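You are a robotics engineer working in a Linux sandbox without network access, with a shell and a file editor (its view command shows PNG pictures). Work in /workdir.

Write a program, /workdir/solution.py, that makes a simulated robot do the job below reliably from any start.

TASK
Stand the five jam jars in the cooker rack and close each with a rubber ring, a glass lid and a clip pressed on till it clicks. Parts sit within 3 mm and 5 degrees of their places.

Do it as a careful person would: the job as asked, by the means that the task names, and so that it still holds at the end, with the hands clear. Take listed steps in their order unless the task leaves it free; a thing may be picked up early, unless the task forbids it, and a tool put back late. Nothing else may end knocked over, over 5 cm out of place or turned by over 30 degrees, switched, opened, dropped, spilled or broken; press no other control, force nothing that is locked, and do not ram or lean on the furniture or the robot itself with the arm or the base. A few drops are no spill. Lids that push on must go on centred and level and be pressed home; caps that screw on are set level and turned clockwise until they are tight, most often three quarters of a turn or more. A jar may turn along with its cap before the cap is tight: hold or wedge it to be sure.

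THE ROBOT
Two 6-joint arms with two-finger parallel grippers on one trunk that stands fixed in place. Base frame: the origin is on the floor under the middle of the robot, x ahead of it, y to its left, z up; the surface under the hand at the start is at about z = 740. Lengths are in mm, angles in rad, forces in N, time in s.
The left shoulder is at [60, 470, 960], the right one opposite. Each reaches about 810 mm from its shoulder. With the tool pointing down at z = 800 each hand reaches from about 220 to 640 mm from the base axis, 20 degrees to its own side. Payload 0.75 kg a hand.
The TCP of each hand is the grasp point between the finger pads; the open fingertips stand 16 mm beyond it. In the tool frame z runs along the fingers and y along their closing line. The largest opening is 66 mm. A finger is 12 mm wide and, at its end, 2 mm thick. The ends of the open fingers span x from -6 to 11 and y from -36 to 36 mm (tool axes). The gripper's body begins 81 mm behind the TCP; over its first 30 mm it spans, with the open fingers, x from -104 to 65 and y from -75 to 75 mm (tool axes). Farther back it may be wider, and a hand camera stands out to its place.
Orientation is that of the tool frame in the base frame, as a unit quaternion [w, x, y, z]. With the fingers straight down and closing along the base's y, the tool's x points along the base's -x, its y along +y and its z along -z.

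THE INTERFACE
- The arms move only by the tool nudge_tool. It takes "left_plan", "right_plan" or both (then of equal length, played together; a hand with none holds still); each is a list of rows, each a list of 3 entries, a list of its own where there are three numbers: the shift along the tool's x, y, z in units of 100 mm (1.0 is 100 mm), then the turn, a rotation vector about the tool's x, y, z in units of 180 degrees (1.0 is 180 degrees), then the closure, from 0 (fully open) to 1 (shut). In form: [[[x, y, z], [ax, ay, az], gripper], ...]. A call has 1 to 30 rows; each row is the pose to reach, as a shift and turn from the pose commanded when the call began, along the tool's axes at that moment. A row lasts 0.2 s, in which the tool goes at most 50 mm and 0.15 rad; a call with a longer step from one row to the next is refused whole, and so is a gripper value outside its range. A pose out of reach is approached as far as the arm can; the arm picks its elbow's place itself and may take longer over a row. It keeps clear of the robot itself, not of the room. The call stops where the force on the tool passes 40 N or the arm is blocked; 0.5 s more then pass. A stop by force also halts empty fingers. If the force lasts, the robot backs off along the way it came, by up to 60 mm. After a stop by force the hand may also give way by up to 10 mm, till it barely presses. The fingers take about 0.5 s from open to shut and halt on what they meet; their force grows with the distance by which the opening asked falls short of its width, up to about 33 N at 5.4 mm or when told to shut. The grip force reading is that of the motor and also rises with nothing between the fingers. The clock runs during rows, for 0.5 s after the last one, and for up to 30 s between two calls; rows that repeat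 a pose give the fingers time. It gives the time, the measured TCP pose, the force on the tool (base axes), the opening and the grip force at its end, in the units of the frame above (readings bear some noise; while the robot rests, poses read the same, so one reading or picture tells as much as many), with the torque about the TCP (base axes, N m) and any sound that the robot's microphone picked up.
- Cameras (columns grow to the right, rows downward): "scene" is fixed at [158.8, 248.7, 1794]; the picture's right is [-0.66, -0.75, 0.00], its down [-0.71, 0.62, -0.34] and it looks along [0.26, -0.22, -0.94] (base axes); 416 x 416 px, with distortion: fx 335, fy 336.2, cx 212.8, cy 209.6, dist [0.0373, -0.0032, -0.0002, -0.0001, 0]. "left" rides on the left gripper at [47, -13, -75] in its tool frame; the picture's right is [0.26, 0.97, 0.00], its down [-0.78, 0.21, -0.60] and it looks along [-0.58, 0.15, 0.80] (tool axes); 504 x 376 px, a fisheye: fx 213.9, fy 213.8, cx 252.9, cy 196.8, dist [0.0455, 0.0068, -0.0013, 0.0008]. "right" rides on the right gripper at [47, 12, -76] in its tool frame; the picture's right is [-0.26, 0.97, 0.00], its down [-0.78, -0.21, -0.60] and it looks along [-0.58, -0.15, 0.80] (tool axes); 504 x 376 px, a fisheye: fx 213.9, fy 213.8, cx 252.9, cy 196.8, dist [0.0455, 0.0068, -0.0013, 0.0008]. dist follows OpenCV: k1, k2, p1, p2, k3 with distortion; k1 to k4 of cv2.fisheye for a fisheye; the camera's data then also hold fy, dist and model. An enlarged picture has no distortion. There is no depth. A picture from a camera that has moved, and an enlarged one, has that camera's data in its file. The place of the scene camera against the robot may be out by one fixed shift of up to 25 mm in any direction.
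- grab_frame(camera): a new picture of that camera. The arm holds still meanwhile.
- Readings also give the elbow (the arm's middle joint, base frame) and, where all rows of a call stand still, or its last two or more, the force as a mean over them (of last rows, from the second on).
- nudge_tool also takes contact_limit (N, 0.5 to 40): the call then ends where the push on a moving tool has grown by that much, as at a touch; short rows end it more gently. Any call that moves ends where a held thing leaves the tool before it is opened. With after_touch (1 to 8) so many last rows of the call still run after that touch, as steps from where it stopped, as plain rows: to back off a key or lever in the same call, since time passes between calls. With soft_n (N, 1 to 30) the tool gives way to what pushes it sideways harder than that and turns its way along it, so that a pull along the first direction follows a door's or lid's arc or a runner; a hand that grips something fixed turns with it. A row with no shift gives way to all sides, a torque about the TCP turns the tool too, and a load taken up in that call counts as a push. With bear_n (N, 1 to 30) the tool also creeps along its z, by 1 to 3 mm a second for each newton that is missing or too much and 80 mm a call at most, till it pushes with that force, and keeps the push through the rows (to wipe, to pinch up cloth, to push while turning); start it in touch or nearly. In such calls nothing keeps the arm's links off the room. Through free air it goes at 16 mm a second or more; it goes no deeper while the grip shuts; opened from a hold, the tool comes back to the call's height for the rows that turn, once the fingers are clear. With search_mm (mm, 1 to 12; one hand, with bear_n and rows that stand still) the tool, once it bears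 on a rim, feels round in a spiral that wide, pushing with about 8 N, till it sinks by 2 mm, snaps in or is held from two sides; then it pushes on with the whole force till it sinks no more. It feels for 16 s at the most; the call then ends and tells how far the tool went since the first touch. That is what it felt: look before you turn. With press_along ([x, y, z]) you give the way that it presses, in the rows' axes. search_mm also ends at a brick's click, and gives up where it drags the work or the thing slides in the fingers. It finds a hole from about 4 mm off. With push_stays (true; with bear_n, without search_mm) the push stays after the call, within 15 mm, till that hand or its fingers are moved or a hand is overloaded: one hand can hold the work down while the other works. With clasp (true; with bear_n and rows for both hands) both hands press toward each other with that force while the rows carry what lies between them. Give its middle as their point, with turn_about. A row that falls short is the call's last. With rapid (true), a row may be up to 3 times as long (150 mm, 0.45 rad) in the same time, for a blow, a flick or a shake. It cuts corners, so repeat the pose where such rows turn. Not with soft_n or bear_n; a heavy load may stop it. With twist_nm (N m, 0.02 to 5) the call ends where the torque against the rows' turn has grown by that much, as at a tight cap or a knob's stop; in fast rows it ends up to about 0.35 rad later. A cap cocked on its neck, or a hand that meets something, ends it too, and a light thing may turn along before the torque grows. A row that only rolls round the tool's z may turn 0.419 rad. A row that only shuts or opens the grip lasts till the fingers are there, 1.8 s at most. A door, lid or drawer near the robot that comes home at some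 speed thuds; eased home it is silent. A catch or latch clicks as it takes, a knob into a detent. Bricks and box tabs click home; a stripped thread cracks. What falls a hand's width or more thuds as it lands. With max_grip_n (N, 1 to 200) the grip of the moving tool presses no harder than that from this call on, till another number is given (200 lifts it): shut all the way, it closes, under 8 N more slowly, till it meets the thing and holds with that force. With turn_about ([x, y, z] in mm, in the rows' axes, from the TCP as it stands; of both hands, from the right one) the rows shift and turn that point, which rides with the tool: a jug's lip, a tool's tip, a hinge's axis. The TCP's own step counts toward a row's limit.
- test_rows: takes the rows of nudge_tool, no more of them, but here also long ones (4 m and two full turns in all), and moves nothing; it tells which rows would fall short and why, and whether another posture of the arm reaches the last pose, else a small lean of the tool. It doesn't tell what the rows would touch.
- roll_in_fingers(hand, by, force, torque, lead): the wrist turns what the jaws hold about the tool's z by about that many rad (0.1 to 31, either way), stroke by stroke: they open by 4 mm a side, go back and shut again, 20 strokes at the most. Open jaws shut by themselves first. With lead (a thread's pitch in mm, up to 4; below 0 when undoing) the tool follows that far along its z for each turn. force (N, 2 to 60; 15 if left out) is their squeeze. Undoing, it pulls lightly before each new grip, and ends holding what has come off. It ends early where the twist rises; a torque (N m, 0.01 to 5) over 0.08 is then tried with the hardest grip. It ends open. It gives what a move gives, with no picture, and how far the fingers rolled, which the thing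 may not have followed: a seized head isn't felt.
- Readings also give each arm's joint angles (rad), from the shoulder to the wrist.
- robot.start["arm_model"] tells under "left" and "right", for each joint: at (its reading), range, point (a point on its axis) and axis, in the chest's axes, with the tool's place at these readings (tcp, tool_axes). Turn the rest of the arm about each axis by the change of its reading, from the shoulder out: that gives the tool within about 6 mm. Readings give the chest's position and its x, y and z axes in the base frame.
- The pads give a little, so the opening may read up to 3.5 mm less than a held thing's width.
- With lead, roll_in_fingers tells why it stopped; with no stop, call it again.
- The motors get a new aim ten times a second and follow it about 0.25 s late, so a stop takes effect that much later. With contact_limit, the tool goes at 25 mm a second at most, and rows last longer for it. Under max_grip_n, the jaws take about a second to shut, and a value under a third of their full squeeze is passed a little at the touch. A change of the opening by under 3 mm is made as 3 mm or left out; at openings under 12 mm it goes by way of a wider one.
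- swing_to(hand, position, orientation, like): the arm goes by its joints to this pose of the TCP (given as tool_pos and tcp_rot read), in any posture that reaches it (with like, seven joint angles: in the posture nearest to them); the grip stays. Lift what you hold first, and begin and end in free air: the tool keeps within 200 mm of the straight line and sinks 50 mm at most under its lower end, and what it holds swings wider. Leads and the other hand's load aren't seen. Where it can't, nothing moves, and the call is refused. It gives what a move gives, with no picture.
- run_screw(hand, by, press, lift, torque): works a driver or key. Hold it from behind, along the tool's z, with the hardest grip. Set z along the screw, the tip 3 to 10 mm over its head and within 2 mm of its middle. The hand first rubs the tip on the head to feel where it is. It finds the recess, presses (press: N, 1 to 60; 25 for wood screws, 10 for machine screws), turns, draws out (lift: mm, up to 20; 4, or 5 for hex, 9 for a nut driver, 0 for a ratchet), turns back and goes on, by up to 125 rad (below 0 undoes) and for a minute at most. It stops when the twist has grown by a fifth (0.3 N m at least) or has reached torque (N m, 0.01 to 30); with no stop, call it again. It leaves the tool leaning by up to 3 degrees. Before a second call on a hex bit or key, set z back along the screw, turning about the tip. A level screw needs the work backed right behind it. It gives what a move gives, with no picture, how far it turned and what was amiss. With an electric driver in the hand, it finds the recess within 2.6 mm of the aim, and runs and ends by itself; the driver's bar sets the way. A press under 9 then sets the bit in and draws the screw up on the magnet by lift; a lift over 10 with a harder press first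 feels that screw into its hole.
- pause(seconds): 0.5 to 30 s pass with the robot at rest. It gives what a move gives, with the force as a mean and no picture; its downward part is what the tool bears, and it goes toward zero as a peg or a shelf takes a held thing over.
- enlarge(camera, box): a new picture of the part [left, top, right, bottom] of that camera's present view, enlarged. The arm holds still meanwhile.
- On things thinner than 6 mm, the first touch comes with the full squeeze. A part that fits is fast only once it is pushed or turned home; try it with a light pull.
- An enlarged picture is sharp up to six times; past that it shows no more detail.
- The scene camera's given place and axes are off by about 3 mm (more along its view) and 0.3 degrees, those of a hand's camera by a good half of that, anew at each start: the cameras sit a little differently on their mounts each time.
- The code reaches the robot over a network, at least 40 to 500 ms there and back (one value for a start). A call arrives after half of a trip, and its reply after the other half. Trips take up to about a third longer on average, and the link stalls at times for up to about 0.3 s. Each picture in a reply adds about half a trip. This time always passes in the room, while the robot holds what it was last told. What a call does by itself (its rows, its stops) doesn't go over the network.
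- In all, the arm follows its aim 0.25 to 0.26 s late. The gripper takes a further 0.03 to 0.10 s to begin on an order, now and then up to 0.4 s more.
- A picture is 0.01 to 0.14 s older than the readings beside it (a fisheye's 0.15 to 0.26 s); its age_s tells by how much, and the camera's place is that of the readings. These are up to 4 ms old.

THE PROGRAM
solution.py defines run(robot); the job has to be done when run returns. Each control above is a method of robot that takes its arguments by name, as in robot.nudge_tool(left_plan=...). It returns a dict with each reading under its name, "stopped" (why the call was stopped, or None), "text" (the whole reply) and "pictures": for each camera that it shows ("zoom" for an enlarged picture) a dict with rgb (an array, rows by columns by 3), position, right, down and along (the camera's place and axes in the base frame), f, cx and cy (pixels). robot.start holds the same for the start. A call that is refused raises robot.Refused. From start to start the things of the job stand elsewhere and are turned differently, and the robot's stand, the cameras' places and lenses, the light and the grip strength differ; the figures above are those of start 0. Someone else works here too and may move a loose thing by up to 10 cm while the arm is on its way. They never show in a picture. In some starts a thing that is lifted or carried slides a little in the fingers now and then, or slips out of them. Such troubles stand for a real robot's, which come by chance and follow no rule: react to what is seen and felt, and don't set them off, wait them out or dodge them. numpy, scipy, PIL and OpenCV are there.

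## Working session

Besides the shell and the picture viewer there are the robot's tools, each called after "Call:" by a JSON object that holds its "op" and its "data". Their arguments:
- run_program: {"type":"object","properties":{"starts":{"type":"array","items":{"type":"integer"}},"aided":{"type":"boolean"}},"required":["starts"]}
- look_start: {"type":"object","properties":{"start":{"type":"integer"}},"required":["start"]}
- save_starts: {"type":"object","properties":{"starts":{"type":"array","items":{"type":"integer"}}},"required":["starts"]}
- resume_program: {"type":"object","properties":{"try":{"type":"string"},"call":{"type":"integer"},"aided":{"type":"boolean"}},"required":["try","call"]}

Start 0 reads:
time: 0.0
left_tool_pos: [339.1, 99.3, 1037.3]
left_tcp_rot: [-0.007, 0.003, 1.0, 0.009]
left_force: [-0.4, -0.3, 0.5]
left_moment: [0.01, 0.03, -0.02]
left_finger_gap: 66.0
left_grasp_force: 0.0
left_joint angles: [0.925, 0.391, 0.0, 1.107, 0.0, 1.669, 0.92]
left_elbow: [161.9, 334.9, 1214.9]
right_tool_pos: [320.4, -150.0, 1019.5]
right_tcp_rot: [-0.006, -0.001, 1.0, -0.008]
right_force: [-0.2, 1.5, 0.4]
right_moment: [-0.01, -0.04, -0.01]
right_finger_gap: 66.0
right_grasp_force: 0.0
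right_joint angles: [0.888, 0.199, 0.0, 1.449, 0.0, 1.515, 0.885]
right_elbow: [134.0, -378.9, 1242.1]
chest position: [0.1, 0.0, 960.1]
chest axes: [[1.0, 0.0, 0.0], [0.0, 1.0, 0.0], [0.0, 0.0, 1.0]]
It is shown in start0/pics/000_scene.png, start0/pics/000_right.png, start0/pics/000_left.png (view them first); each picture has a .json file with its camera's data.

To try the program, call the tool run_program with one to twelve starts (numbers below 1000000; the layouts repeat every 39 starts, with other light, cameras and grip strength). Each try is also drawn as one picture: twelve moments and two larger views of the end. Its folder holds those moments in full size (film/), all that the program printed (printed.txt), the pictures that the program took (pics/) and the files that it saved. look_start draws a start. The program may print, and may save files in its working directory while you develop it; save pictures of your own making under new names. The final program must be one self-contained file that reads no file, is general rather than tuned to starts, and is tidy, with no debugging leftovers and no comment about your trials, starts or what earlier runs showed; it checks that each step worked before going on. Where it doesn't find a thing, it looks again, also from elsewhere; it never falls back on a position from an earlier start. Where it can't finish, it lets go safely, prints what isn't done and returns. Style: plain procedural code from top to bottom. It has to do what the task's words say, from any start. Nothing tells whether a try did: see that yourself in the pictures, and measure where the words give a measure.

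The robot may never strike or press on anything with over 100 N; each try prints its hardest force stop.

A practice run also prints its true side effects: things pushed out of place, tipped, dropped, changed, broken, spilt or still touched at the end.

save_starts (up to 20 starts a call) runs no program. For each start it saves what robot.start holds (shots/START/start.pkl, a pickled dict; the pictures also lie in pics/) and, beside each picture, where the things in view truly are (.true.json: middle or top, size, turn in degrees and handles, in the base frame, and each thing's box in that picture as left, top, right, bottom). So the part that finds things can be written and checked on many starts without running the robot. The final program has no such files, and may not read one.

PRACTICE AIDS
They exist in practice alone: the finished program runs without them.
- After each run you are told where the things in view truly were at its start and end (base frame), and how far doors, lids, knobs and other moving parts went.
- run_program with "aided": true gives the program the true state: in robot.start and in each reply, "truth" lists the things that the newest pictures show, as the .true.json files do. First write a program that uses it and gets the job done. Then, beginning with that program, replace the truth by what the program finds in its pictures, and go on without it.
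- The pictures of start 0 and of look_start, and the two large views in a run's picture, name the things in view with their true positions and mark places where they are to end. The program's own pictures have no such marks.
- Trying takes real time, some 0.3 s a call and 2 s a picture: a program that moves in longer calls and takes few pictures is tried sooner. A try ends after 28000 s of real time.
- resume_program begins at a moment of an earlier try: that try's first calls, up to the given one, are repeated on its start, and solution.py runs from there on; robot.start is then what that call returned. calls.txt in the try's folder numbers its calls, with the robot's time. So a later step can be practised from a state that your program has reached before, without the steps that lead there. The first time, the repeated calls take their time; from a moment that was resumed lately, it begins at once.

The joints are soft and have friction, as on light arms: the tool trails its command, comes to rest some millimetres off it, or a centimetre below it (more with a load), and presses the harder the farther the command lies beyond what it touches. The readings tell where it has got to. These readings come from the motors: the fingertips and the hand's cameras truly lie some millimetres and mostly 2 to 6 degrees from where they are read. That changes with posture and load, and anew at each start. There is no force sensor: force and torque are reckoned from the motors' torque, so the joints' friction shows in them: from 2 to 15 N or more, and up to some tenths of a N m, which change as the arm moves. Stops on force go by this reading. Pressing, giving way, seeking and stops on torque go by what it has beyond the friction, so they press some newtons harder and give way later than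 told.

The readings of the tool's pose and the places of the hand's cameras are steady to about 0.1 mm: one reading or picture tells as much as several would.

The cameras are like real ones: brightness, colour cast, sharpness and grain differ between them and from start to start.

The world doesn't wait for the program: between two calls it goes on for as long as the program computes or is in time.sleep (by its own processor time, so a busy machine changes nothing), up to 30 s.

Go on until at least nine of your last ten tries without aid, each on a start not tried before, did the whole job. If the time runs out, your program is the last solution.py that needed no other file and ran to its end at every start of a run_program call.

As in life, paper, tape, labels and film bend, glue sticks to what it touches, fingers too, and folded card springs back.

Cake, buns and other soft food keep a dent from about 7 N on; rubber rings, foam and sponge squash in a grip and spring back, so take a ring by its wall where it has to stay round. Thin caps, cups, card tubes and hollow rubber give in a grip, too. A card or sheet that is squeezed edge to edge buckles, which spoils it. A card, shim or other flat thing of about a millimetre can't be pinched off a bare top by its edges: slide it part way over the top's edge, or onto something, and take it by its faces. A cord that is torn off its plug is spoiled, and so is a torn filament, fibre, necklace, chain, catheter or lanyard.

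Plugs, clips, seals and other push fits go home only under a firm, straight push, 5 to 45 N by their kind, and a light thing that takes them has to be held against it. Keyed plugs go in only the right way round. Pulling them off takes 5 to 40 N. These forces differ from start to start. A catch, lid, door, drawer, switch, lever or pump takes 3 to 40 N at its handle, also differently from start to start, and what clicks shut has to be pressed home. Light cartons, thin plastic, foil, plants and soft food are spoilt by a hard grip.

```bash
cd /workdir; ls -laR . | head -50; cat start0/pics/*.json; nproc; free -g; python3 --version
```

```text
.:
total 16
drwxr-xr-x  4 agent agent 4096 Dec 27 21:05 .
drwxr-xr-x 22 root  root  4096 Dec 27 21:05 ..
drwxr-xr-x  2 agent agent 4096 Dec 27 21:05 pics
drwxr-xr-x  3 agent agent 4096 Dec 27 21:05 start0

./pics:
total 8
drwxr-xr-x 2 agent agent 4096 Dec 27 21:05 .
drwxr-xr-x 4 agent agent 4096 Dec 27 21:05 ..

./start0:
total 12
drwxr-xr-x 3 agent agent 4096 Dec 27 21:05 .
drwxr-xr-x 4 agent agent 4096 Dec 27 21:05 ..
drwxr-xr-x 2 agent agent 4096 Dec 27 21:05 pics

./start0/pics:
total 900
drwxr-xr-x 2 agent agent   4096 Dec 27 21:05 .
drwxr-xr-x 3 agent agent   4096 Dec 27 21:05 ..
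-rw-r--r-- 1 agent agent    269 Jan  1  1970 000_left.json
-rw-r--r-- 1 agent agent 291307 Jan  1  1970 000_left.png
-rw-r--r-- 1 agent agent    275 Jan  1  1970 000_right.json
-rw-r--r-- 1 agent agent 304844 Jan  1  1970 000_right.png
-rw-r--r-- 1 agent agent    275 Jan  1  1970 000_scene.json
-rw-r--r-- 1 agent agent 298385 Jan  1  1970 000_scene.png
{"position": [293.0, 84.7, 1112.6], "right": [-0.25, 0.9681, 0.0204], "down": [0.7851, 0.1903, 0.5894], "along": [0.5666, 0.1633, -0.8075], "f": 213.9, "cx": 252.9, "cy": 196.8, "fy": 213.8, "dist": [0.0455, 0.0068, -0.0013, 0.0008], "model": "fisheye", "age_s": 0.228}{"position": [274.4, -136.5, 1095.8], "right": [0.2546, 0.9668, -0.0183], "down": [0.7835, -0.1952, 0.5899], "along": [0.5668, -0.1645, -0.8073], "f": 213.9, "cx": 252.9, "cy": 196.8, "fy": 213.8, "dist": [0.0455, 0.0068, -0.0013, 0.0008], "model": "fisheye", "age_s": 0.188}{"position": [158.8, 248.7, 1794.0], "right": [-0.6575, -0.7535, 0.0], "down": [-0.709, 0.6186, -0.3386], "along": [0.2551, -0.2226, -0.9409], "f": 335.0, "cx": 212.8, "cy": 209.6, "fy": 336.2, "dist": [0.0373, -0.0032, -0.0002, -0.0001, 0], "model": "radial", "age_s": 0.04}2
               total        used        free      shared  buff/cache   available
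Mem:               3           0           3           0           0           3
Swap:              0           0           0
Python 3.13.15
```

View /workdir/start0/pics/000_scene.png

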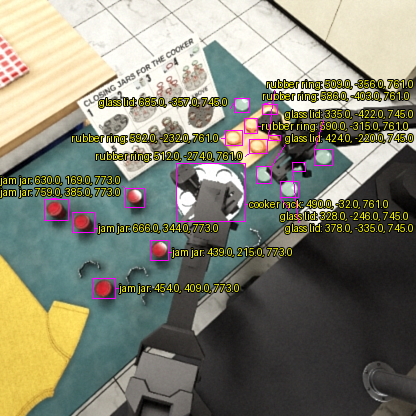

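View /workdir/start0/pics/000_right.png

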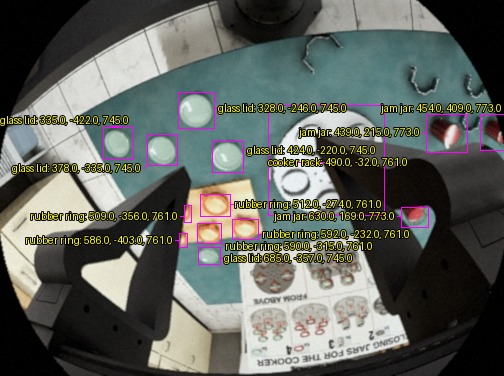

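View /workdir/start0/pics/000_left.png

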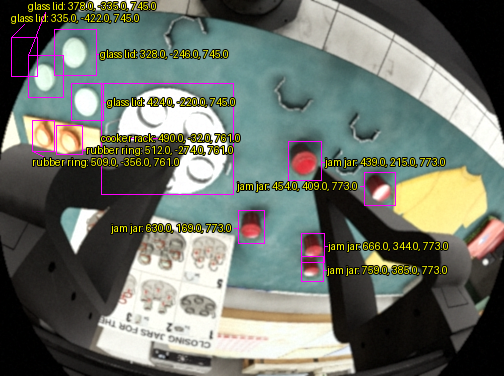

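Call:
{"op": "save_starts", "data": {"starts": [0,1,2,3,4,5,6,7,8,9,10,11,12,13,14,15,16,17,18,19]}}

```text
shots/0: start.pkl, pics/000_scene.true.json, pics/000_right.true.json, pics/000_left.true.json
shots/1: start.pkl, pics/000_scene.true.json, pics/000_right.true.json, pics/000_left.true.json
shots/2: start.pkl, pics/000_scene.true.json, pics/000_right.true.json, pics/000_left.true.json
shots/3: start.pkl, pics/000_scene.true.json, pics/000_right.true.json, pics/000_left.true.json
shots/4: start.pkl, pics/000_scene.true.json, pics/000_right.true.json, pics/000_left.true.json
shots/5: start.pkl, pics/000_scene.true.json, pics/000_right.true.json, pics/000_left.true.json
shots/6: start.pkl, pics/000_scene.true.json, pics/000_right.true.json, pics/000_left.true.json
shots/7: start.pkl, pics/000_scene.true.json, pics/000_right.true.json, pics/000_left.true.json
shots/8: start.pkl, pics/000_scene.true.json, pics/000_right.true.json, pics/000_left.true.json
shots/9: start.pkl, pics/000_scene.true.json, pics/000_right.true.json, pics/000_left.true.json
shots/10: start.pkl, pics/000_scene.true.json, pics/000_right.true.json, pics/000_left.true.json
shots/11: start.pkl, pics/000_scene.true.json, pics/000_right.true.json, pics/000_left.true.json
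shots/12: start.pkl, pics/000_scene.true.json, pics/000_right.true.json, pics/000_left.true.json
shots/13: start.pkl, pics/000_scene.true.json, pics/000_right.true.json, pics/000_left.true.json
shots/14: start.pkl, pics/000_scene.true.json, pics/000_right.true.json, pics/000_left.true.json
shots/15: start.pkl, pics/000_scene.true.json, pics/000_right.true.json, pics/000_left.true.json
shots/16: start.pkl, pics/000_scene.true.json, pics/000_right.true.json, pics/000_left.true.json
shots/17: start.pkl, pics/000_scene.true.json, pics/000_right.true.json, pics/000_left.true.json
shots/18: start.pkl, pics/000_scene.true.json, pics/000_right.true.json, pics/000_left.true.json
shots/19: start.pkl, pics/000_scene.true.json, pics/000_right.true.json, pics/000_left.true.json
```

Call:
{"op": "look_start", "data": {"start": 1}}

```text
time: 0.0
left_tool_pos: [272.5, 98.2, 1074.3]
left_tcp_rot: [-0.005, 0.002, 1.0, 0.009]
left_force: [0.5, -0.2, 0.5]
left_moment: [0.0, -0.01, -0.02]
left_finger_gap: 66.1
left_grasp_force: 0.0
left_joint angles: [1.051, 0.262, 0.0, 1.176, 0.0, 1.726, 1.047]
left_elbow: [126.9, 353.0, 1234.1]
right_tool_pos: [363.2, -205.2, 989.9]
right_tcp_rot: [-0.008, -0.002, 1.0, -0.007]
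right_force: [0.9, 0.3, 0.3]
right_moment: [0.03, -0.01, 0.03]
right_finger_gap: 66.1
right_grasp_force: 0.1
right_joint angles: [0.717, 0.178, 0.0, 1.578, 0.0, 1.407, 0.714]
right_elbow: [143.9, -396.0, 1245.0]
chest position: [-0.0, -0.0, 959.8]
chest axes: [[1.0, 0.0, 0.0], [0.0, 1.0, 0.0], [0.0, 0.0, 1.0]]
pictures: runs/002_start1/pics/000_scene.png, runs/002_start1/pics/000_right.png, runs/002_start1/pics/000_left.png
```

```bash
cd /workdir; ls -R shots/0; cat shots/0/pics/000_scene.true.json; echo; python3 -c "
import pickle
d=pickle.load(open('shots/0/start.pkl','rb'))
for k,v in d.items():
    if k=='pictures':
        for c,p in v.items(): print(c,{a:(b if a!='rgb' else b.shape) for a,b in p.items()})
    else: print(k,':',v)
"; pip list 2>/dev/null
```

```text
shots/0:
pics
start.pkl

shots/0/pics:
000_left.json
000_left.png
000_left.true.json
000_right.json
000_right.png
000_right.true.json
000_scene.json
000_scene.png
000_scene.true.json
{"time_s": 0.0, "things": [{"name": "cooker rack", "centre": [490.0, -32.0, 761.0], "size": [250.0, 224.0, 42.0], "yaw": -98.0, "tilt": 0, "foot_top_z": [740.0, 782.0], "box": [176, 163, 245, 221]}, {"name": "jam jar", "centre": [759.0, 385.0, 773.0], "size": [56.0, 56.0, 66.0], "yaw": 24.0, "tilt": 0, "foot_top_z": [740.0, 806.0], "box": [44, 199, 68, 220]}, {"name": "rubber ring", "centre": [592.0, -232.0, 761.0], "size": [56.0, 64.0, 2.0], "yaw": -72.0, "tilt": 0, "foot_top_z": [760.0, 762.0], "box": [225, 130, 242, 145]}, {"name": "glass lid", "centre": [424.0, -220.0, 745.0], "size": [56.0, 56.0, 11.0], "yaw": -96.0, "tilt": 0, "foot_top_z": [740.0, 751.0], "box": [256, 166, 271, 183]}, {"name": "jam jar", "centre": [630.0, 169.0, 773.0], "size": [56.0, 56.0, 66.0], "yaw": 22.0, "tilt": 0, "foot_top_z": [740.0, 806.0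], "box": [125, 188, 144, 207]}, {"name": "rubber ring", "centre": [590.0, -315.0, 761.0], "size": [56.0, 64.0, 2.0], "yaw": -127.0, "tilt": 0, "foot_top_z": [760.0, 762.0], "box": [244, 118, 257, 133]}, {"name": "glass lid", "centre": [335.0, -422.0, 745.0], "size": [56.0, 56.0, 11.0], "yaw": 117.0, "tilt": 0, "foot_top_z": [740.0, 751.0], "box": [314, 149, 332, 165]}, {"name": "jam jar", "centre": [666.0, 344.0, 773.0], "size": [56.0, 56.0, 66.0], "yaw": -50.0, "tilt": 0, "foot_top_z": [740.0, 806.0], "box": [72, 212, 94, 232]}, {"name": "rubber ring", "centre": [586.0, -403.0, 761.0], "size": [56.0, 64.0, 2.0], "yaw": -87.0, "tilt": 0, "foot_top_z": [760.0, 762.0], "box": [262, 104, 277, 114]}, {"name": "glass lid", "centre": [685.0, -357.0, 745.0], "size": [56.0, 56.0, 11.0], "yaw": -168.0, "tilt": 0, "foot_top_z": [740.0, 751.0], "box": [234, 98, 249, 112]}, {"name": "jam jar", "centre": [454.0, 409.0, 773.0], "size": [56.0, 56.0, 66.0], "yaw": -92.0, "tilt": 0, "foot_top_z": [740.0, 806.0], "box": [92, 278, 115, 298]}, {"name": "rubber ring", "centre": [512.0, -274.0, 761.0], "size": [56.0, 64.0, 2.0], "yaw": -52.0, "tilt": 0, "foot_top_z": [760.0, 762.0], "box": [249, 139, 267, 153]}, {"name": "glass lid", "centre": [328.0, -246.0, 745.0], "size": [56.0, 56.0, 11.0], "yaw": -140.0, "tilt": 0, "foot_top_z": [740.0, 751.0], "box": [280, 181, 298, 197]}, {"name": "jam jar", "centre": [439.0, 215.0, 773.0], "size": [56.0, 56.0, 66.0], "yaw": -105.0, "tilt": 0, "foot_top_z": [740.0, 806.0], "box": [150, 240, 168, 260]}, {"name": "rubber ring", "centre": [509.0, -356.0, 761.0], "size": [56.0, 64.0, 2.0], "yaw": -107.0, "tilt": 0, "foot_top_z": [760.0, 762.0], "box": [268, 135, 280, 140]}, {"name": "glass lid", "centre": [378.0, -335.0, 745.0], "size": [56.0, 56.0, 11.0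], "yaw": -93.0, "tilt": 0, "foot_top_z": [740.0, 751.0], "box": [292, 162, 305, 171]}]}
stopped : None
text : time: 0.0
left_tool_pos: [339.1, 99.3, 1037.3]
left_tcp_rot: [-0.007, 0.003, 1.0, 0.009]
left_force: [-0.4, -0.3, 0.5]
left_moment: [0.01, 0.03, -0.02]
left_finger_gap: 66.0
left_grasp_force: 0.0
left_joint angles: [0.925, 0.391, 0.0, 1.107, 0.0, 1.669, 0.92]
left_elbow: [161.9, 334.9, 1214.9]
right_tool_pos: [320.4, -150.0, 1019.5]
right_tcp_rot: [-0.006, -0.001, 1.0, -0.008]
right_force: [-0.2, 1.5, 0.4]
right_moment: [-0.01, -0.04, -0.01]
right_finger_gap: 66.0
right_grasp_force: 0.0
right_joint angles: [0.888, 0.199, 0.0, 1.449, 0.0, 1.515, 0.885]
right_elbow: [134.0, -378.9, 1242.1]
chest position: [0.1, 0.0, 960.1]
chest axes: [[1.0, 0.0, 0.0], [0.0, 1.0, 0.0], [0.0, 0.0, 1.0]]
time : 0.0
left_tool_pos : [339.1, 99.3, 1037.3]
left_tcp_rot : [-0.007, 0.003, 1.0, 0.009]
left_force : [-0.4, -0.3, 0.5]
left_moment : [0.01, 0.03, -0.02]
left_finger_gap : 66.0
left_grasp_force : 0.0
left_joint angles : [0.925, 0.391, 0.0, 1.107, 0.0, 1.669, 0.92]
left_elbow : [161.9, 334.9, 1214.9]
right_tool_pos : [320.4, -150.0, 1019.5]
right_tcp_rot : [-0.006, -0.001, 1.0, -0.008]
right_force : [-0.2, 1.5, 0.4]
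right_moment : [-0.01, -0.04, -0.01]
right_finger_gap : 66.0
right_grasp_force : 0.0
right_joint angles : [0.888, 0.199, 0.0, 1.449, 0.0, 1.515, 0.885]
right_elbow : [134.0, -378.9, 1242.1]
chest position : [0.1, 0.0, 960.1]
chest axes : [[1.0, 0.0, 0.0], [0.0, 1.0, 0.0], [0.0, 0.0, 1.0]]
scene {'position': array([ 158.8,  248.7, 1794. ]), 'right': array([-0.6575, -0.7535,  0.    ]), 'down': array([-0.709 ,  0.6186, -0.3386]), 'along': array([ 0.2551, -0.2226, -0.9409]), 'f': 335.0, 'cx': 212.8, 'cy': 209.6, 'fy': 336.2, 'dist': array([ 0.0373, -0.0032, -0.0002, -0.0001,  0.    ]), 'model': 'radial', 'age_s': 0.04, 'rgb': (416, 416, 3)}
right {'position': array([ 274.4, -136.5, 1095.8]), 'right': array([ 0.2546,  0.9668, -0.0183]), 'down': array([ 0.7835, -0.1952,  0.5899]), 'along': array([ 0.5668, -0.1645, -0.8073]), 'f': 213.9, 'cx': 252.9, 'cy': 196.8, 'fy': 213.8, 'dist': array([ 0.0455,  0.0068, -0.0013,  0.0008]), 'model': 'fisheye', 'age_s': 0.188, 'rgb': (376, 504, 3)}
left {'position': array([ 293. ,   84.7, 1112.6]), 'right': array([-0.25  ,  0.9681,  0.0204]), 'down': array([0.7851, 0.1903, 0.5894]), 'along': array([ 0.5666,  0.1633, -0.8075]), 'f': 213.9, 'cx': 252.9, 'cy': 196.8, 'fy': 213.8, 'dist': array([ 0.0455,  0.0068, -0.0013,  0.0008]), 'model': 'fisheye', 'age_s': 0.228, 'rgb': (376, 504, 3)}
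arm_model : {'left': {'at': [0.9252, 0.39078, 0.0, 1.10567, 0.0007, 1.66853, 0.91944], 'range': [[-3.05433, 3.05433], [-1.81514, 1.22173], [0.0, 0.0], [0.03491, 3.10669], [-3.05433, 3.05433], [-1.8326, 2.19911], [-3.05433, 3.05433]], 'point': [[60.0, 470.0, -48.0], [60.0, 470.0, 0.0], [60.0, 470.0, 0.0], [161.9, 334.7, 254.7], [281.9, 175.4, 269.6], [341.9, 95.8, 277.0], [340.3, 97.7, 172.3]], 'axis': [[0.0, 0.0, -1.0], [0.7988, 0.6016, 0.0], [0.0, 0.0, 0.0], [0.7988, 0.6016, 0.0], [-0.6, 0.7966, -0.0743], [0.7988, 0.6016, -0.0006], [0.0145, -0.0182, 0.9997]], 'slides': [False, False, False, False, False, False, False], 'tcp': [339.0, 99.4, 77.3], 'tool_axes': [[-0.9999, 0.0049, 0.0138], [0.0052, 0.9998, 0.0182], [-0.0137, 0.0182, -0.9997]]}, 'right': {'at': [0.88802, 0.19879, 0.0, 1.44862, 0.00087, 1.5146, 0.88488], 'range': [[-3.05433, 3.05433], [-1.81514, 1.22173], [0.0, 0.0], [0.03491, 3.10669], [-3.05433, 3.05433], [-1.8326, 2.19911], [-3.05433, 3.05433]], 'point': [[60.0, -470.0, -48.1], [60.0, -470.0, 0.0], [60.0, -470.0, 0.0], [134.2, -378.8, 282.3], [260.0, -224.0, 267.1], [322.9, -146.7, 259.4], [321.5, -148.3, 154.7]], 'axis': [[0.0, 0.0, 1.0], [-0.7759, 0.6309, 0.0], [0.0, 0.0, 0.0], [-0.7759, 0.6309, 0.0], [0.6291, 0.7736, -0.0764], [-0.7758, 0.631, 0.0008], [-0.0134, -0.0152, -0.9998]], 'slides': [False, False, False, False, False, False, False], 'tcp': [320.3, -149.7, 59.7], 'tool_axes': [[-0.9999, -0.0023, 0.0127], [-0.0025, 0.9999, -0.0151], [-0.0126, -0.0152, -0.9998]]}}
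```

View /workdir/runs/002_start1/pics/000_scene.png

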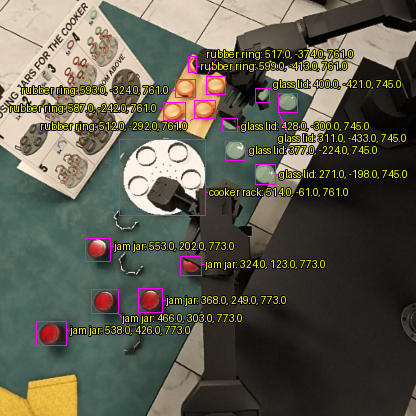

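```bash
cd /workdir; mkdir -p v; cat > lib0.py <<'E'
import pickle, json, numpy as np, cv2
from PIL import Image
def load(s): return pickle.load(open(f'shots/{s}/start.pkl','rb'))
def up(a,k): return cv2.resize(a,None,fx=k,fy=k,interpolation=cv2.INTER_CUBIC)
def save(a,n): Image.fromarray(a).save(f'/workdir/v/{n}.png')
E
python3 -c "
from lib0 import *
d=load(0)
save(up(d['pictures']['scene']['rgb'],3),'s0')
save(up(d['pictures']['left']['rgb'],3),'l0')
rows=[]
for r in range(3):
    rows.append(np.hstack([load(r*4+c)['pictures']['scene']['rgb'] for c in range(4)]))
save(np.vstack(rows),'grid')
for s in range(20):
    d=load(s); p=d['pictures']['scene']
    names={}
    for c in ['scene','left','right']:
        for t in json.load(open(f'shots/{s}/pics/000_{c}.true.json'))['things']:
            names.setdefault(t['name'],set()).add((tuple(t['centre']),tuple(t['size']),t['yaw']))
    print(s,p['position'],p['along'],p['f'],p['rgb'].shape,{k:(len(v),list(v)[0][1]) for k,v in names.items()}, list(names['cooker rack'])[0])
"
```

```text
0 [ 158.8  248.7 1794. ] [ 0.2551 -0.2226 -0.9409] 335.0 (416, 416, 3) {'cooker rack': (1, (250.0, 224.0, 42.0)), 'jam jar': (5, (56.0, 56.0, 66.0)), 'rubber ring': (5, (56.0, 64.0, 2.0)), 'glass lid': (5, (56.0, 56.0, 11.0))} ((490.0, -32.0, 761.0), (250.0, 224.0, 42.0), -98.0)
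1 [ 189.5  256.5 1843.9] [ 0.1435 -0.2676 -0.9528] 420.1 (416, 416, 3) {'cooker rack': (1, (250.0, 224.0, 42.0)), 'jam jar': (5, (56.0, 56.0, 66.0)), 'rubber ring': (5, (56.0, 64.0, 2.0)), 'glass lid': (5, (56.0, 56.0, 11.0))} ((514.0, -61.0, 761.0), (250.0, 224.0, 42.0), 180.0)
2 [ 248.2  -32.  1855.1] [ 0.1131  0.0619 -0.9916] 361.3 (416, 416, 3) {'cooker rack': (1, (250.0, 224.0, 42.0)), 'jam jar': (5, (56.0, 56.0, 66.0)), 'rubber ring': (5, (56.0, 64.0, 2.0)), 'glass lid': (5, (56.0, 56.0, 11.0))} ((516.0, 38.0, 761.0), (250.0, 224.0, 42.0), -94.0)
3 [ 251.5    3.4 1888.8] [ 0.2453  0.0759 -0.9665] 382.2 (416, 416, 3) {'cooker rack': (1, (250.0, 224.0, 42.0)), 'jam jar': (5, (56.0, 56.0, 66.0)), 'rubber ring': (5, (56.0, 64.0, 2.0)), 'glass lid': (5, (56.0, 56.0, 11.0))} ((556.0, 98.0, 761.0), (250.0, 224.0, 42.0), -106.0)
4 [ 157.1   32.1 1832.7] [ 0.1905  0.0583 -0.98  ] 322.6 (416, 416, 3) {'cooker rack': (1, (250.0, 224.0, 42.0)), 'jam jar': (5, (56.0, 56.0, 66.0)), 'rubber ring': (5, (56.0, 64.0, 2.0)), 'glass lid': (5, (56.0, 56.0, 11.0))} ((421.0, -34.0, 761.0), (250.0, 224.0, 42.0), -91.0)
5 [ 191.6 -181.3 1846.4] [ 0.2283  0.1757 -0.9576] 336.8 (416, 416, 3) {'cooker rack': (1, (250.0, 224.0, 42.0)), 'jam jar': (5, (56.0, 56.0, 66.0)), 'rubber ring': (5, (56.0, 64.0, 2.0)), 'glass lid': (5, (56.0, 56.0, 11.0))} ((492.0, -67.0, 761.0), (250.0, 224.0, 42.0), -94.0)
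6 [ 228.    50.4 1840.9] [ 0.2019  0.0274 -0.979 ] 382.4 (416, 416, 3) {'cooker rack': (1, (250.0, 224.0, 42.0)), 'jam jar': (5, (56.0, 56.0, 66.0)), 'rubber ring': (5, (56.0, 64.0, 2.0)), 'glass lid': (5, (56.0, 56.0, 11.0))} ((467.0, 19.0, 761.0), (250.0, 224.0, 42.0), -89.0)
7 [  52.   192.6 2119.5] [ 0.286  -0.0482 -0.957 ] 479.4 (416, 416, 3) {'cooker rack': (1, (250.0, 224.0, 42.0)), 'jam jar': (5, (56.0, 56.0, 66.0)), 'rubber ring': (5, (56.0, 64.0, 2.0)), 'glass lid': (5, (56.0, 56.0, 11.0))} ((484.0, 69.0, 761.0), (250.0, 224.0, 42.0), -91.0)
8 [ 117.6  122.1 2178.9] [ 0.2654 -0.0864 -0.9603] 503.7 (416, 416, 3) {'cooker rack': (1, (250.0, 224.0, 42.0)), 'jam jar': (5, (56.0, 56.0, 66.0)), 'rubber ring': (5, (56.0, 64.0, 2.0)), 'glass lid': (5, (56.0, 56.0, 11.0))} ((543.0, -19.0, 761.0), (250.0, 224.0, 42.0), -96.0)
9 [ 145.2  -90.3 1814.8] [ 0.2619  0.1902 -0.9462] 402.8 (416, 416, 3) {'cooker rack': (1, (250.0, 224.0, 42.0)), 'jam jar': (5, (56.0, 56.0, 66.0)), 'rubber ring': (5, (56.0, 64.0, 2.0)), 'glass lid': (5, (56.0, 56.0, 11.0))} ((473.0, 123.0, 761.0), (250.0, 224.0, 42.0), -89.0)
10 [ -22.3  232.9 2150.3] [ 0.3319 -0.1212 -0.9355] 522.0 (416, 416, 3) {'cooker rack': (1, (250.0, 224.0, 42.0)), 'jam jar': (5, (56.0, 56.0, 66.0)), 'rubber ring': (5, (56.0, 64.0, 2.0)), 'glass lid': (5, (56.0, 56.0, 11.0))} ((498.0, 17.0, 761.0), (250.0, 224.0, 42.0), -87.0)
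11 [ 223.4  147.  1875.3] [ 0.0533 -0.1089 -0.9926] 345.6 (416, 416, 3) {'cooker rack': (1, (250.0, 224.0, 42.0)), 'jam jar': (5, (56.0, 56.0, 66.0)), 'rubber ring': (5, (56.0, 64.0, 2.0)), 'glass lid': (5, (56.0, 56.0, 11.0))} ((540.0, -2.0, 761.0), (250.0, 224.0, 42.0), -88.0)
12 [ 138.6 -119.4 2176.7] [ 0.2367  0.1104 -0.9653] 496.3 (416, 416, 3) {'cooker rack': (1, (250.0, 224.0, 42.0)), 'jam jar': (5, (56.0, 56.0, 66.0)), 'rubber ring': (5, (56.0, 64.0, 2.0)), 'glass lid': (5, (56.0, 56.0, 11.0))} ((541.0, 15.0, 761.0), (250.0, 224.0, 42.0), -91.0)
13 [ 182.8   12.8 1874.7] [ 0.1821 -0.0034 -0.9833] 409.7 (416, 416, 3) {'cooker rack': (1, (250.0, 224.0, 42.0)), 'jam jar': (5, (56.0, 56.0, 66.0)), 'rubber ring': (5, (56.0, 64.0, 2.0)), 'glass lid': (5, (56.0, 56.0, 11.0))} ((482.0, -7.0, 761.0), (250.0, 224.0, 42.0), -96.0)
14 [ 266.6   17.6 1875.3] [ 0.1504 -0.0199 -0.9884] 302.7 (416, 416, 3) {'cooker rack': (1, (250.0, 224.0, 42.0)), 'jam jar': (5, (56.0, 56.0, 66.0)), 'rubber ring': (5, (56.0, 64.0, 2.0)), 'glass lid': (5, (56.0, 56.0, 11.0))} ((470.0, -30.0, 761.0), (250.0, 224.0, 42.0), -90.0)
15 [ 171.3  -78.9 1868. ] [ 0.2718  0.076  -0.9593] 330.0 (416, 416, 3) {'cooker rack': (1, (250.0, 224.0, 42.0)), 'jam jar': (5, (56.0, 56.0, 66.0)), 'rubber ring': (5, (56.0, 64.0, 2.0)), 'glass lid': (5, (56.0, 56.0, 11.0))} ((470.0, -30.0, 761.0), (250.0, 224.0, 42.0), -90.0)
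16 [  94.1  158.7 2186.3] [ 0.2457 -0.1147 -0.9625] 530.9 (416, 416, 3) {'cooker rack': (1, (250.0, 224.0, 42.0)), 'jam jar': (5, (56.0, 56.0, 66.0)), 'rubber ring': (5, (56.0, 64.0, 2.0)), 'glass lid': (5, (56.0, 56.0, 11.0))} ((487.0, -36.0, 761.0), (250.0, 224.0, 42.0), 94.0)
17 [-336.9  383.2 1496.4] [ 0.7125 -0.3531 -0.6064] 371.2 (416, 416, 3) {'cooker rack': (1, (250.0, 224.0, 42.0)), 'jam jar': (5, (56.0, 56.0, 66.0)), 'rubber ring': (5, (56.0, 64.0, 2.0)), 'glass lid': (5, (56.0, 56.0, 11.0))} ((445.0, -93.0, 761.0), (250.0, 224.0, 42.0), -94.0)
18 [ 174.8 -192.4 1800. ] [ 0.2095  0.2516 -0.9449] 360.8 (416, 416, 3) {'cooker rack': (1, (250.0, 224.0, 42.0)), 'jam jar': (5, (56.0, 56.0, 66.0)), 'rubber ring': (5, (56.0, 64.0, 2.0)), 'glass lid': (5, (56.0, 56.0, 11.0))} ((495.0, 8.0, 761.0), (250.0, 224.0, 42.0), -85.0)
19 [ 193.2 -221.1 1879.9] [ 0.2672  0.1532 -0.9514] 356.0 (416, 416, 3) {'cooker rack': (1, (250.0, 224.0, 42.0)), 'jam jar': (5, (56.0, 56.0, 66.0)), 'rubber ring': (5, (56.0, 64.0, 2.0)), 'glass lid': (5, (56.0, 56.0, 11.0))} ((459.0, -35.0, 761.0), (250.0, 224.0, 42.0), 0.0)
```

View /workdir/v/grid.png

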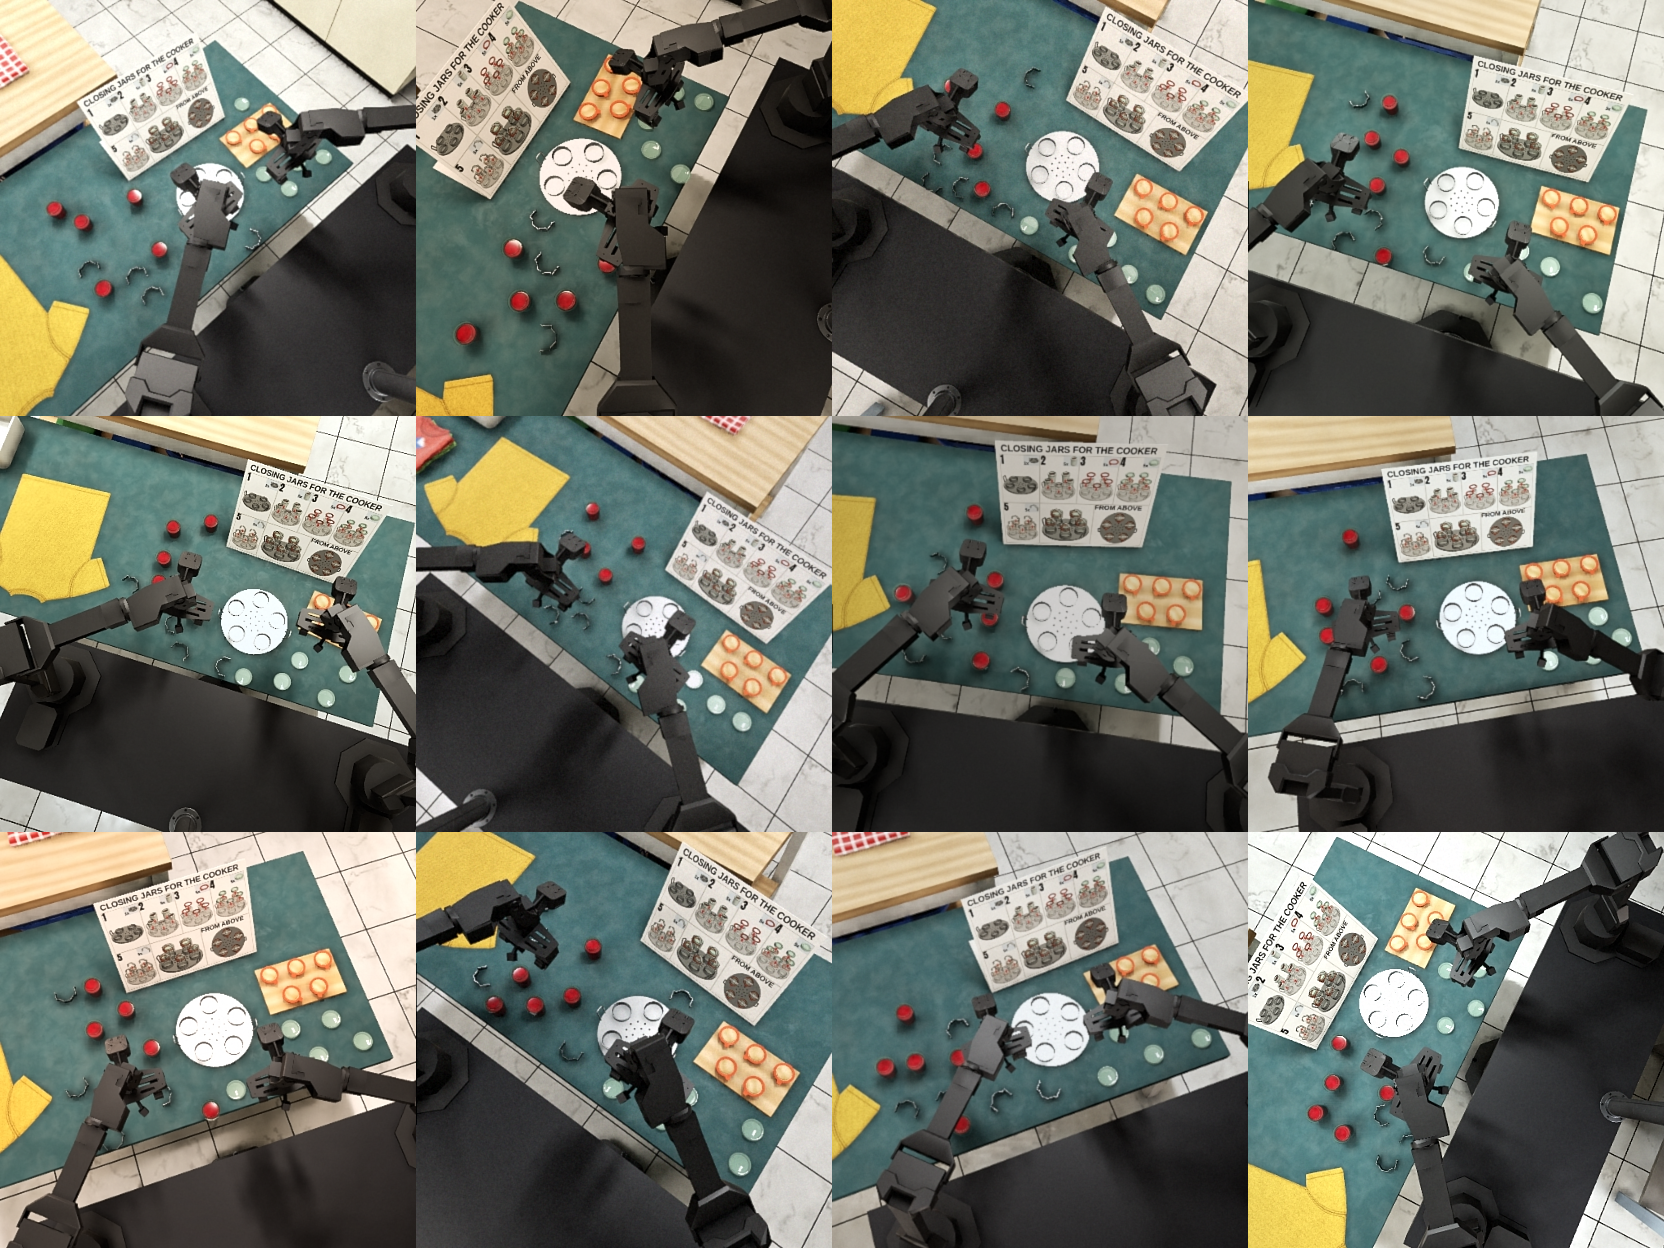

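View /workdir/v/l0.png

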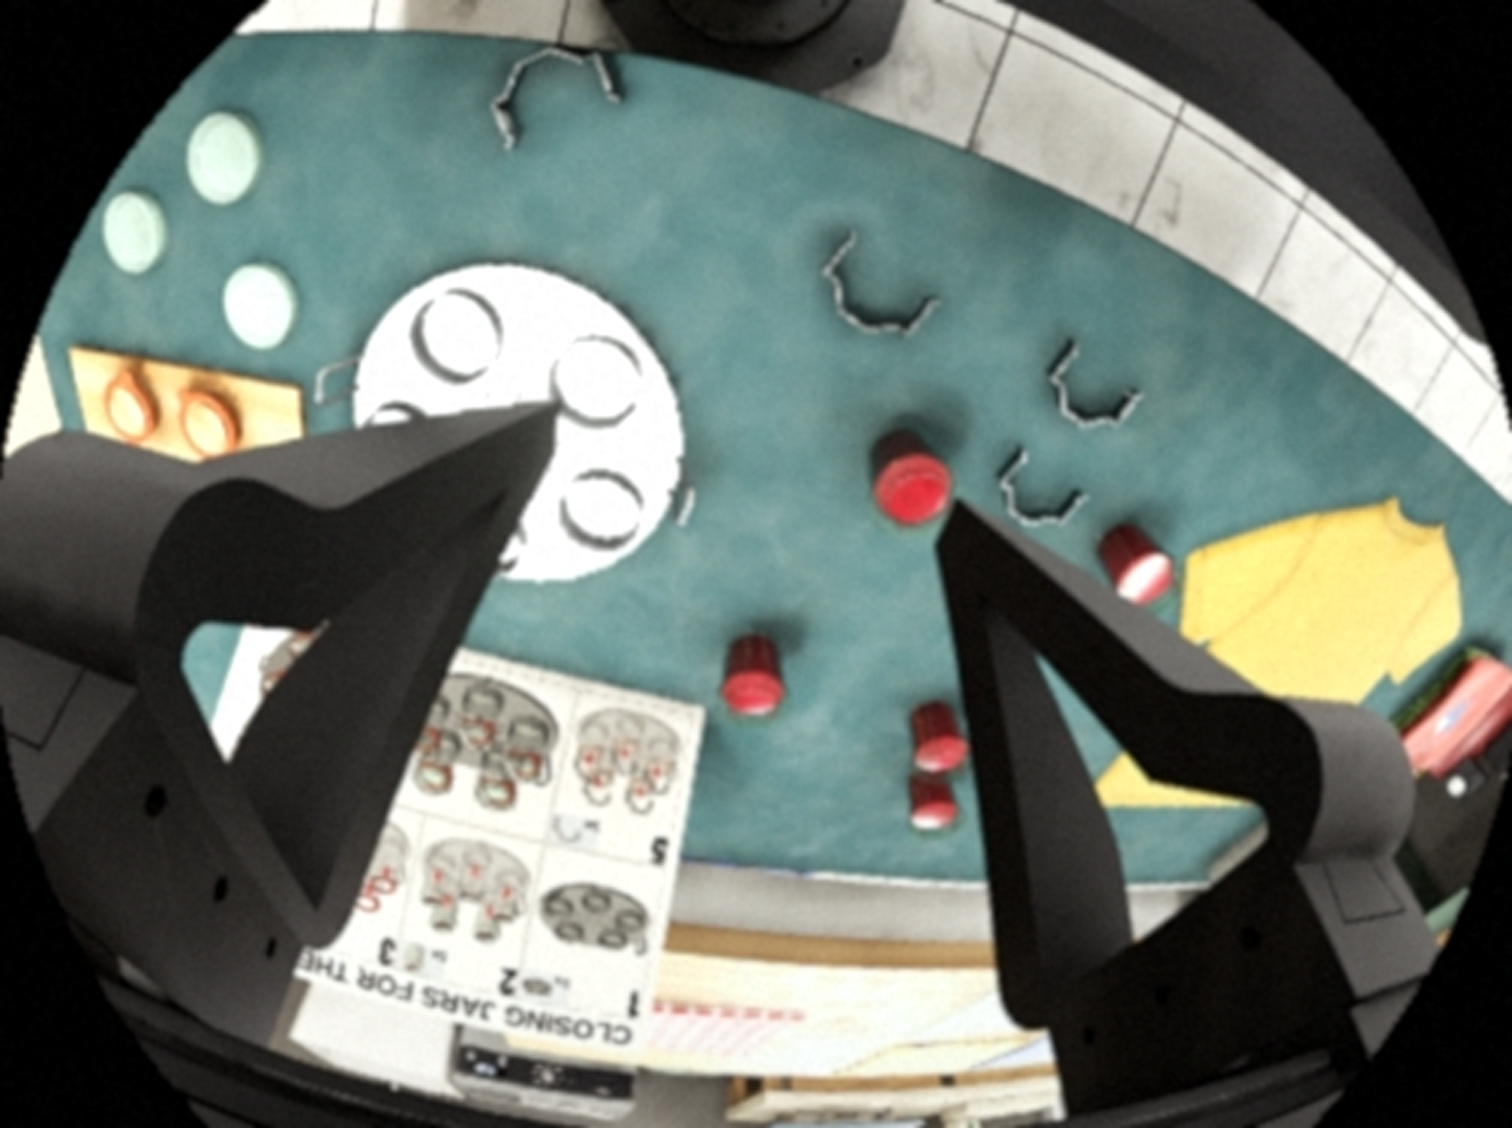

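```bash
cd /workdir; cat > solution.py <<'E'
import numpy as np
def run(robot):
    for box in ([160,20,250,80],[240,20,340,80],[160,70,250,135],[220,70,320,135],[165,20,335,135],[190,165,280,250],[280,150,380,220],[140,230,220,290]):
        r=robot.enlarge(camera='scene',box=box)
        p=r['pictures']['zoom']
        print({k:(v if k!='rgb' else v.shape) for k,v in p.items()})
        print(r['text'])
    for cam in ('left','right'):
        r=robot.enlarge(camera=cam,box=[150,20,350,170])
        p=r['pictures']['zoom']
        print({k:(v if k!='rgb' else v.shape) for k,v in p.items()})
        print(r['text'])
E
```

```text
(no output)
```

Call:
{"op": "run_program", "data": {"starts": [6], "aided": true}}

```text
start 6: the program ran to its end; ended at 4 s after 10 calls; force stops 0; side effects: none; picture: runs/003_start6/film.png
truly, at the start (base frame, mm): cooker rack middle [467.0, 19.0, 761.0], turned -89.0 degrees; jam jar middle [480.0, 485.0, 773.0], turned -49.0 degrees; rubber ring middle [605.0, -162.0, 761.0], turned -68.0 degrees; glass lid middle [317.0, -168.0, 745.0], turned -137.0 degrees; jam jar middle [751.0, 328.0, 773.0], turned 145.0 degrees; rubber ring middle [609.0, -244.0, 761.0], turned -123.0 degrees; glass lid middle [430.0, -230.0, 745.0], turned -112.0 degrees; jam jar middle [555.0, 235.0, 773.0], turned 65.0 degrees; rubber ring middle [612.0, -333.0, 761.0], turned -83.0 degrees; glass lid middle [390.0, -327.0, 745.0], turned -131.0 degrees; jam jar middle [322.0, 236.0, 773.0], turned 9.0 degrees; rubber ring middle [528.0, -210.0, 761.0], turned -48.0 degrees; glass lid middle [310.0, -1.0, 745.0], turned 179.0 degrees; jam jar middle [444.0, 232.0, 773.0], turned 167.0 degrees; rubber ring middle [531.0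, -292.0, 761.0], turned -103.0 degrees; glass lid middle [288.0, -338.0, 745.0], turned -141.0 degrees
truly, at the end (base frame, mm): cooker rack middle [467.0, 19.0, 761.0], turned -89.0 degrees; jam jar middle [480.0, 485.0, 773.0], turned -49.0 degrees; rubber ring middle [605.0, -162.0, 761.0], turned -68.0 degrees; glass lid middle [317.0, -168.0, 745.0], turned -137.0 degrees; jam jar middle [751.0, 328.0, 773.0], turned 145.0 degrees; rubber ring middle [609.0, -244.0, 761.0], turned -123.0 degrees; glass lid middle [430.0, -230.0, 745.0], turned -112.0 degrees; jam jar middle [555.0, 235.0, 773.0], turned 65.0 degrees; rubber ring middle [612.0, -333.0, 761.0], turned -83.0 degrees; glass lid middle [390.0, -327.0, 745.0], turned -131.0 degrees; jam jar middle [322.0, 236.0, 773.0], turned 9.0 degrees; rubber ring middle [528.0, -210.0, 761.0], turned -48.0 degrees; glass lid middle [310.0, -1.0, 745.0], turned 179.0 degrees; jam jar middle [444.0, 232.0, 773.0], turned 167.0 degrees; rubber ring middle [531.0, -292.0, 761.0], turned -103.0 degrees; glass lid middle [288.0, -338.0, 745.0], turned -141.0 degrees
ge_s': 0.044, 'rgb': (416, 416, 3)}
4.19 times; it has an f, cx and cy of its own
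{'position': array([ 228. ,   50.4, 1840.9]), 'right': array([ 0.1344, -0.9909,  0.    ]), 'down': array([-0.9701, -0.1316, -0.2037]), 'along': array([ 0.2019,  0.0274, -0.979 ]), 'f': 1770.9, 'cx': 243.9, 'cy': 700.1, 'age_s': 0.036, 'rgb': (416, 416, 3)}
4.63 times; it has an f, cx and cy of its own
{'position': array([ 228. ,   50.4, 1840.9]), 'right': array([ 0.1344, -0.9909,  0.    ]), 'down': array([-0.9701, -0.1316, -0.2037]), 'along': array([ 0.2019,  0.0274, -0.979 ]), 'f': 1598.1, 'cx': -30.2, 'cy': 651.8, 'age_s': 0.045, 'rgb': (416, 416, 3)}
4.18 times; it has an f, cx and cy of its own
{'position': array([ 228. ,   50.4, 1840.9]), 'right': array([ 0.1344, -0.9909,  0.    ]), 'down': array([-0.9701, -0.1316, -0.2037]), 'along': array([ 0.2019,  0.0274, -0.979 ]), 'f': 940.1, 'cx': 117.1, 'cy': 517.2, 'age_s': 0.027, 'rgb': (416, 416, 3)}
2.46 times; it has an f, cx and cy of its own
{'position': array([ 228. ,   50.4, 1840.9]), 'right': array([ 0.1344, -0.9909,  0.    ]), 'down': array([-0.9701, -0.1316, -0.2037]), 'along': array([ 0.2019,  0.0274, -0.979 ]), 'f': 1769.3, 'cx': 105.5, 'cy': 217.7, 'age_s': 0.029, 'rgb': (416, 416, 3)}
4.63 times; it has an f, cx and cy of its own
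{'position': array([ 228. ,   50.4, 1840.9]), 'right': array([ 0.1344, -0.9909,  0.    ]), 'down': array([-0.9701, -0.1316, -0.2037]), 'along': array([ 0.2019,  0.0274, -0.979 ]), 'f': 1607.3, 'cx': -282.1, 'cy': 310.6, 'age_s': 0.024, 'rgb': (416, 416, 3)}
4.20 times; it has an f, cx and cy of its own
{'position': array([ 228. ,   50.4, 1840.9]), 'right': array([ 0.1344, -0.9909,  0.    ]), 'down': array([-0.9701, -0.1316, -0.2037]), 'along': array([ 0.2019,  0.0274, -0.979 ]), 'f': 1991.5, 'cx': 378.4, 'cy': -53.4, 'age_s': 0.043, 'rgb': (416, 416, 3)}
5.21 times; it has an f, cx and cy of its own
{'position': array([ 371.4,  228.6, 1072.6]), 'right': array([-0.2519,  0.9677,  0.0134]), 'down': array([0.7866, 0.1967, 0.5852]), 'along': array([ 0.5637,  0.158 , -0.8107]), 'f': 396.6, 'cx': 260.4, 'cy': 500.8, 'age_s': 0.23, 'rgb': (504, 504, 3)}
1.85 times; it has an f, cx and cy of its own
{'position': array([ 299.6,  -55.7, 1066.7]), 'right': array([ 0.2506,  0.9679, -0.0226]), 'down': array([ 0.7846, -0.1894,  0.5904]), 'along': array([ 0.5672, -0.1656, -0.8068]), 'f': 396.6, 'cx': 260.4, 'cy': 500.8, 'age_s': 0.196, 'rgb': (504, 504, 3)}
1.85 times; it has an f, cx and cy of its own
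```

```bash
cd /workdir; ls -R runs/003_start6; cat runs/003_start6/calls.txt; python3 -c "
from lib0 import *
import glob
fs=sorted(glob.glob('runs/003_start6/pics/*zoom*.png'))
print(fs)
im=[np.array(Image.open(f).convert('RGB')) for f in fs]
save(up(np.vstack([np.hstack(im[0:2]),np.hstack(im[2:4])]),2),'card')
save(up(np.vstack([np.hstack(im[4:6]),np.hstack(im[6:8])]),2),'parts')
"
```

```text
runs/003_start6:
calls.txt
film
film.png
pics
printed.txt
solution.py

runs/003_start6/film:
00_0s.png
01_0s.png
02_0s.png
03_0s.png
04_0s.png
05_0s.png
06_4s.png
07_4s.png
08_4s.png
09_4s.png
10_4s.png
11_4s.png

runs/003_start6/pics:
000_left.json
000_left.png
000_right.json
000_right.png
000_scene.json
000_scene.png
001_zoom.json
001_zoom.png
002_zoom.json
002_zoom.png
003_zoom.json
003_zoom.png
004_zoom.json
004_zoom.png
005_zoom.json
005_zoom.png
006_zoom.json
006_zoom.png
007_zoom.json
007_zoom.png
008_zoom.json
008_zoom.png
009_zoom.json
009_zoom.png
010_zoom.json
010_zoom.png
1 0.1 s enlarge
2 0.5 s enlarge
3 0.8 s enlarge
4 1.2 s enlarge
5 1.5 s enlarge
6 1.9 s enlarge
7 2.2 s enlarge
8 2.5 s enlarge
9 2.9 s enlarge
10 3.2 s enlarge
['runs/003_start6/pics/001_zoom.png', 'runs/003_start6/pics/002_zoom.png', 'runs/003_start6/pics/003_zoom.png', 'runs/003_start6/pics/004_zoom.png', 'runs/003_start6/pics/005_zoom.png', 'runs/003_start6/pics/006_zoom.png', 'runs/003_start6/pics/007_zoom.png', 'runs/003_start6/pics/008_zoom.png', 'runs/003_start6/pics/009_zoom.png', 'runs/003_start6/pics/010_zoom.png']
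```

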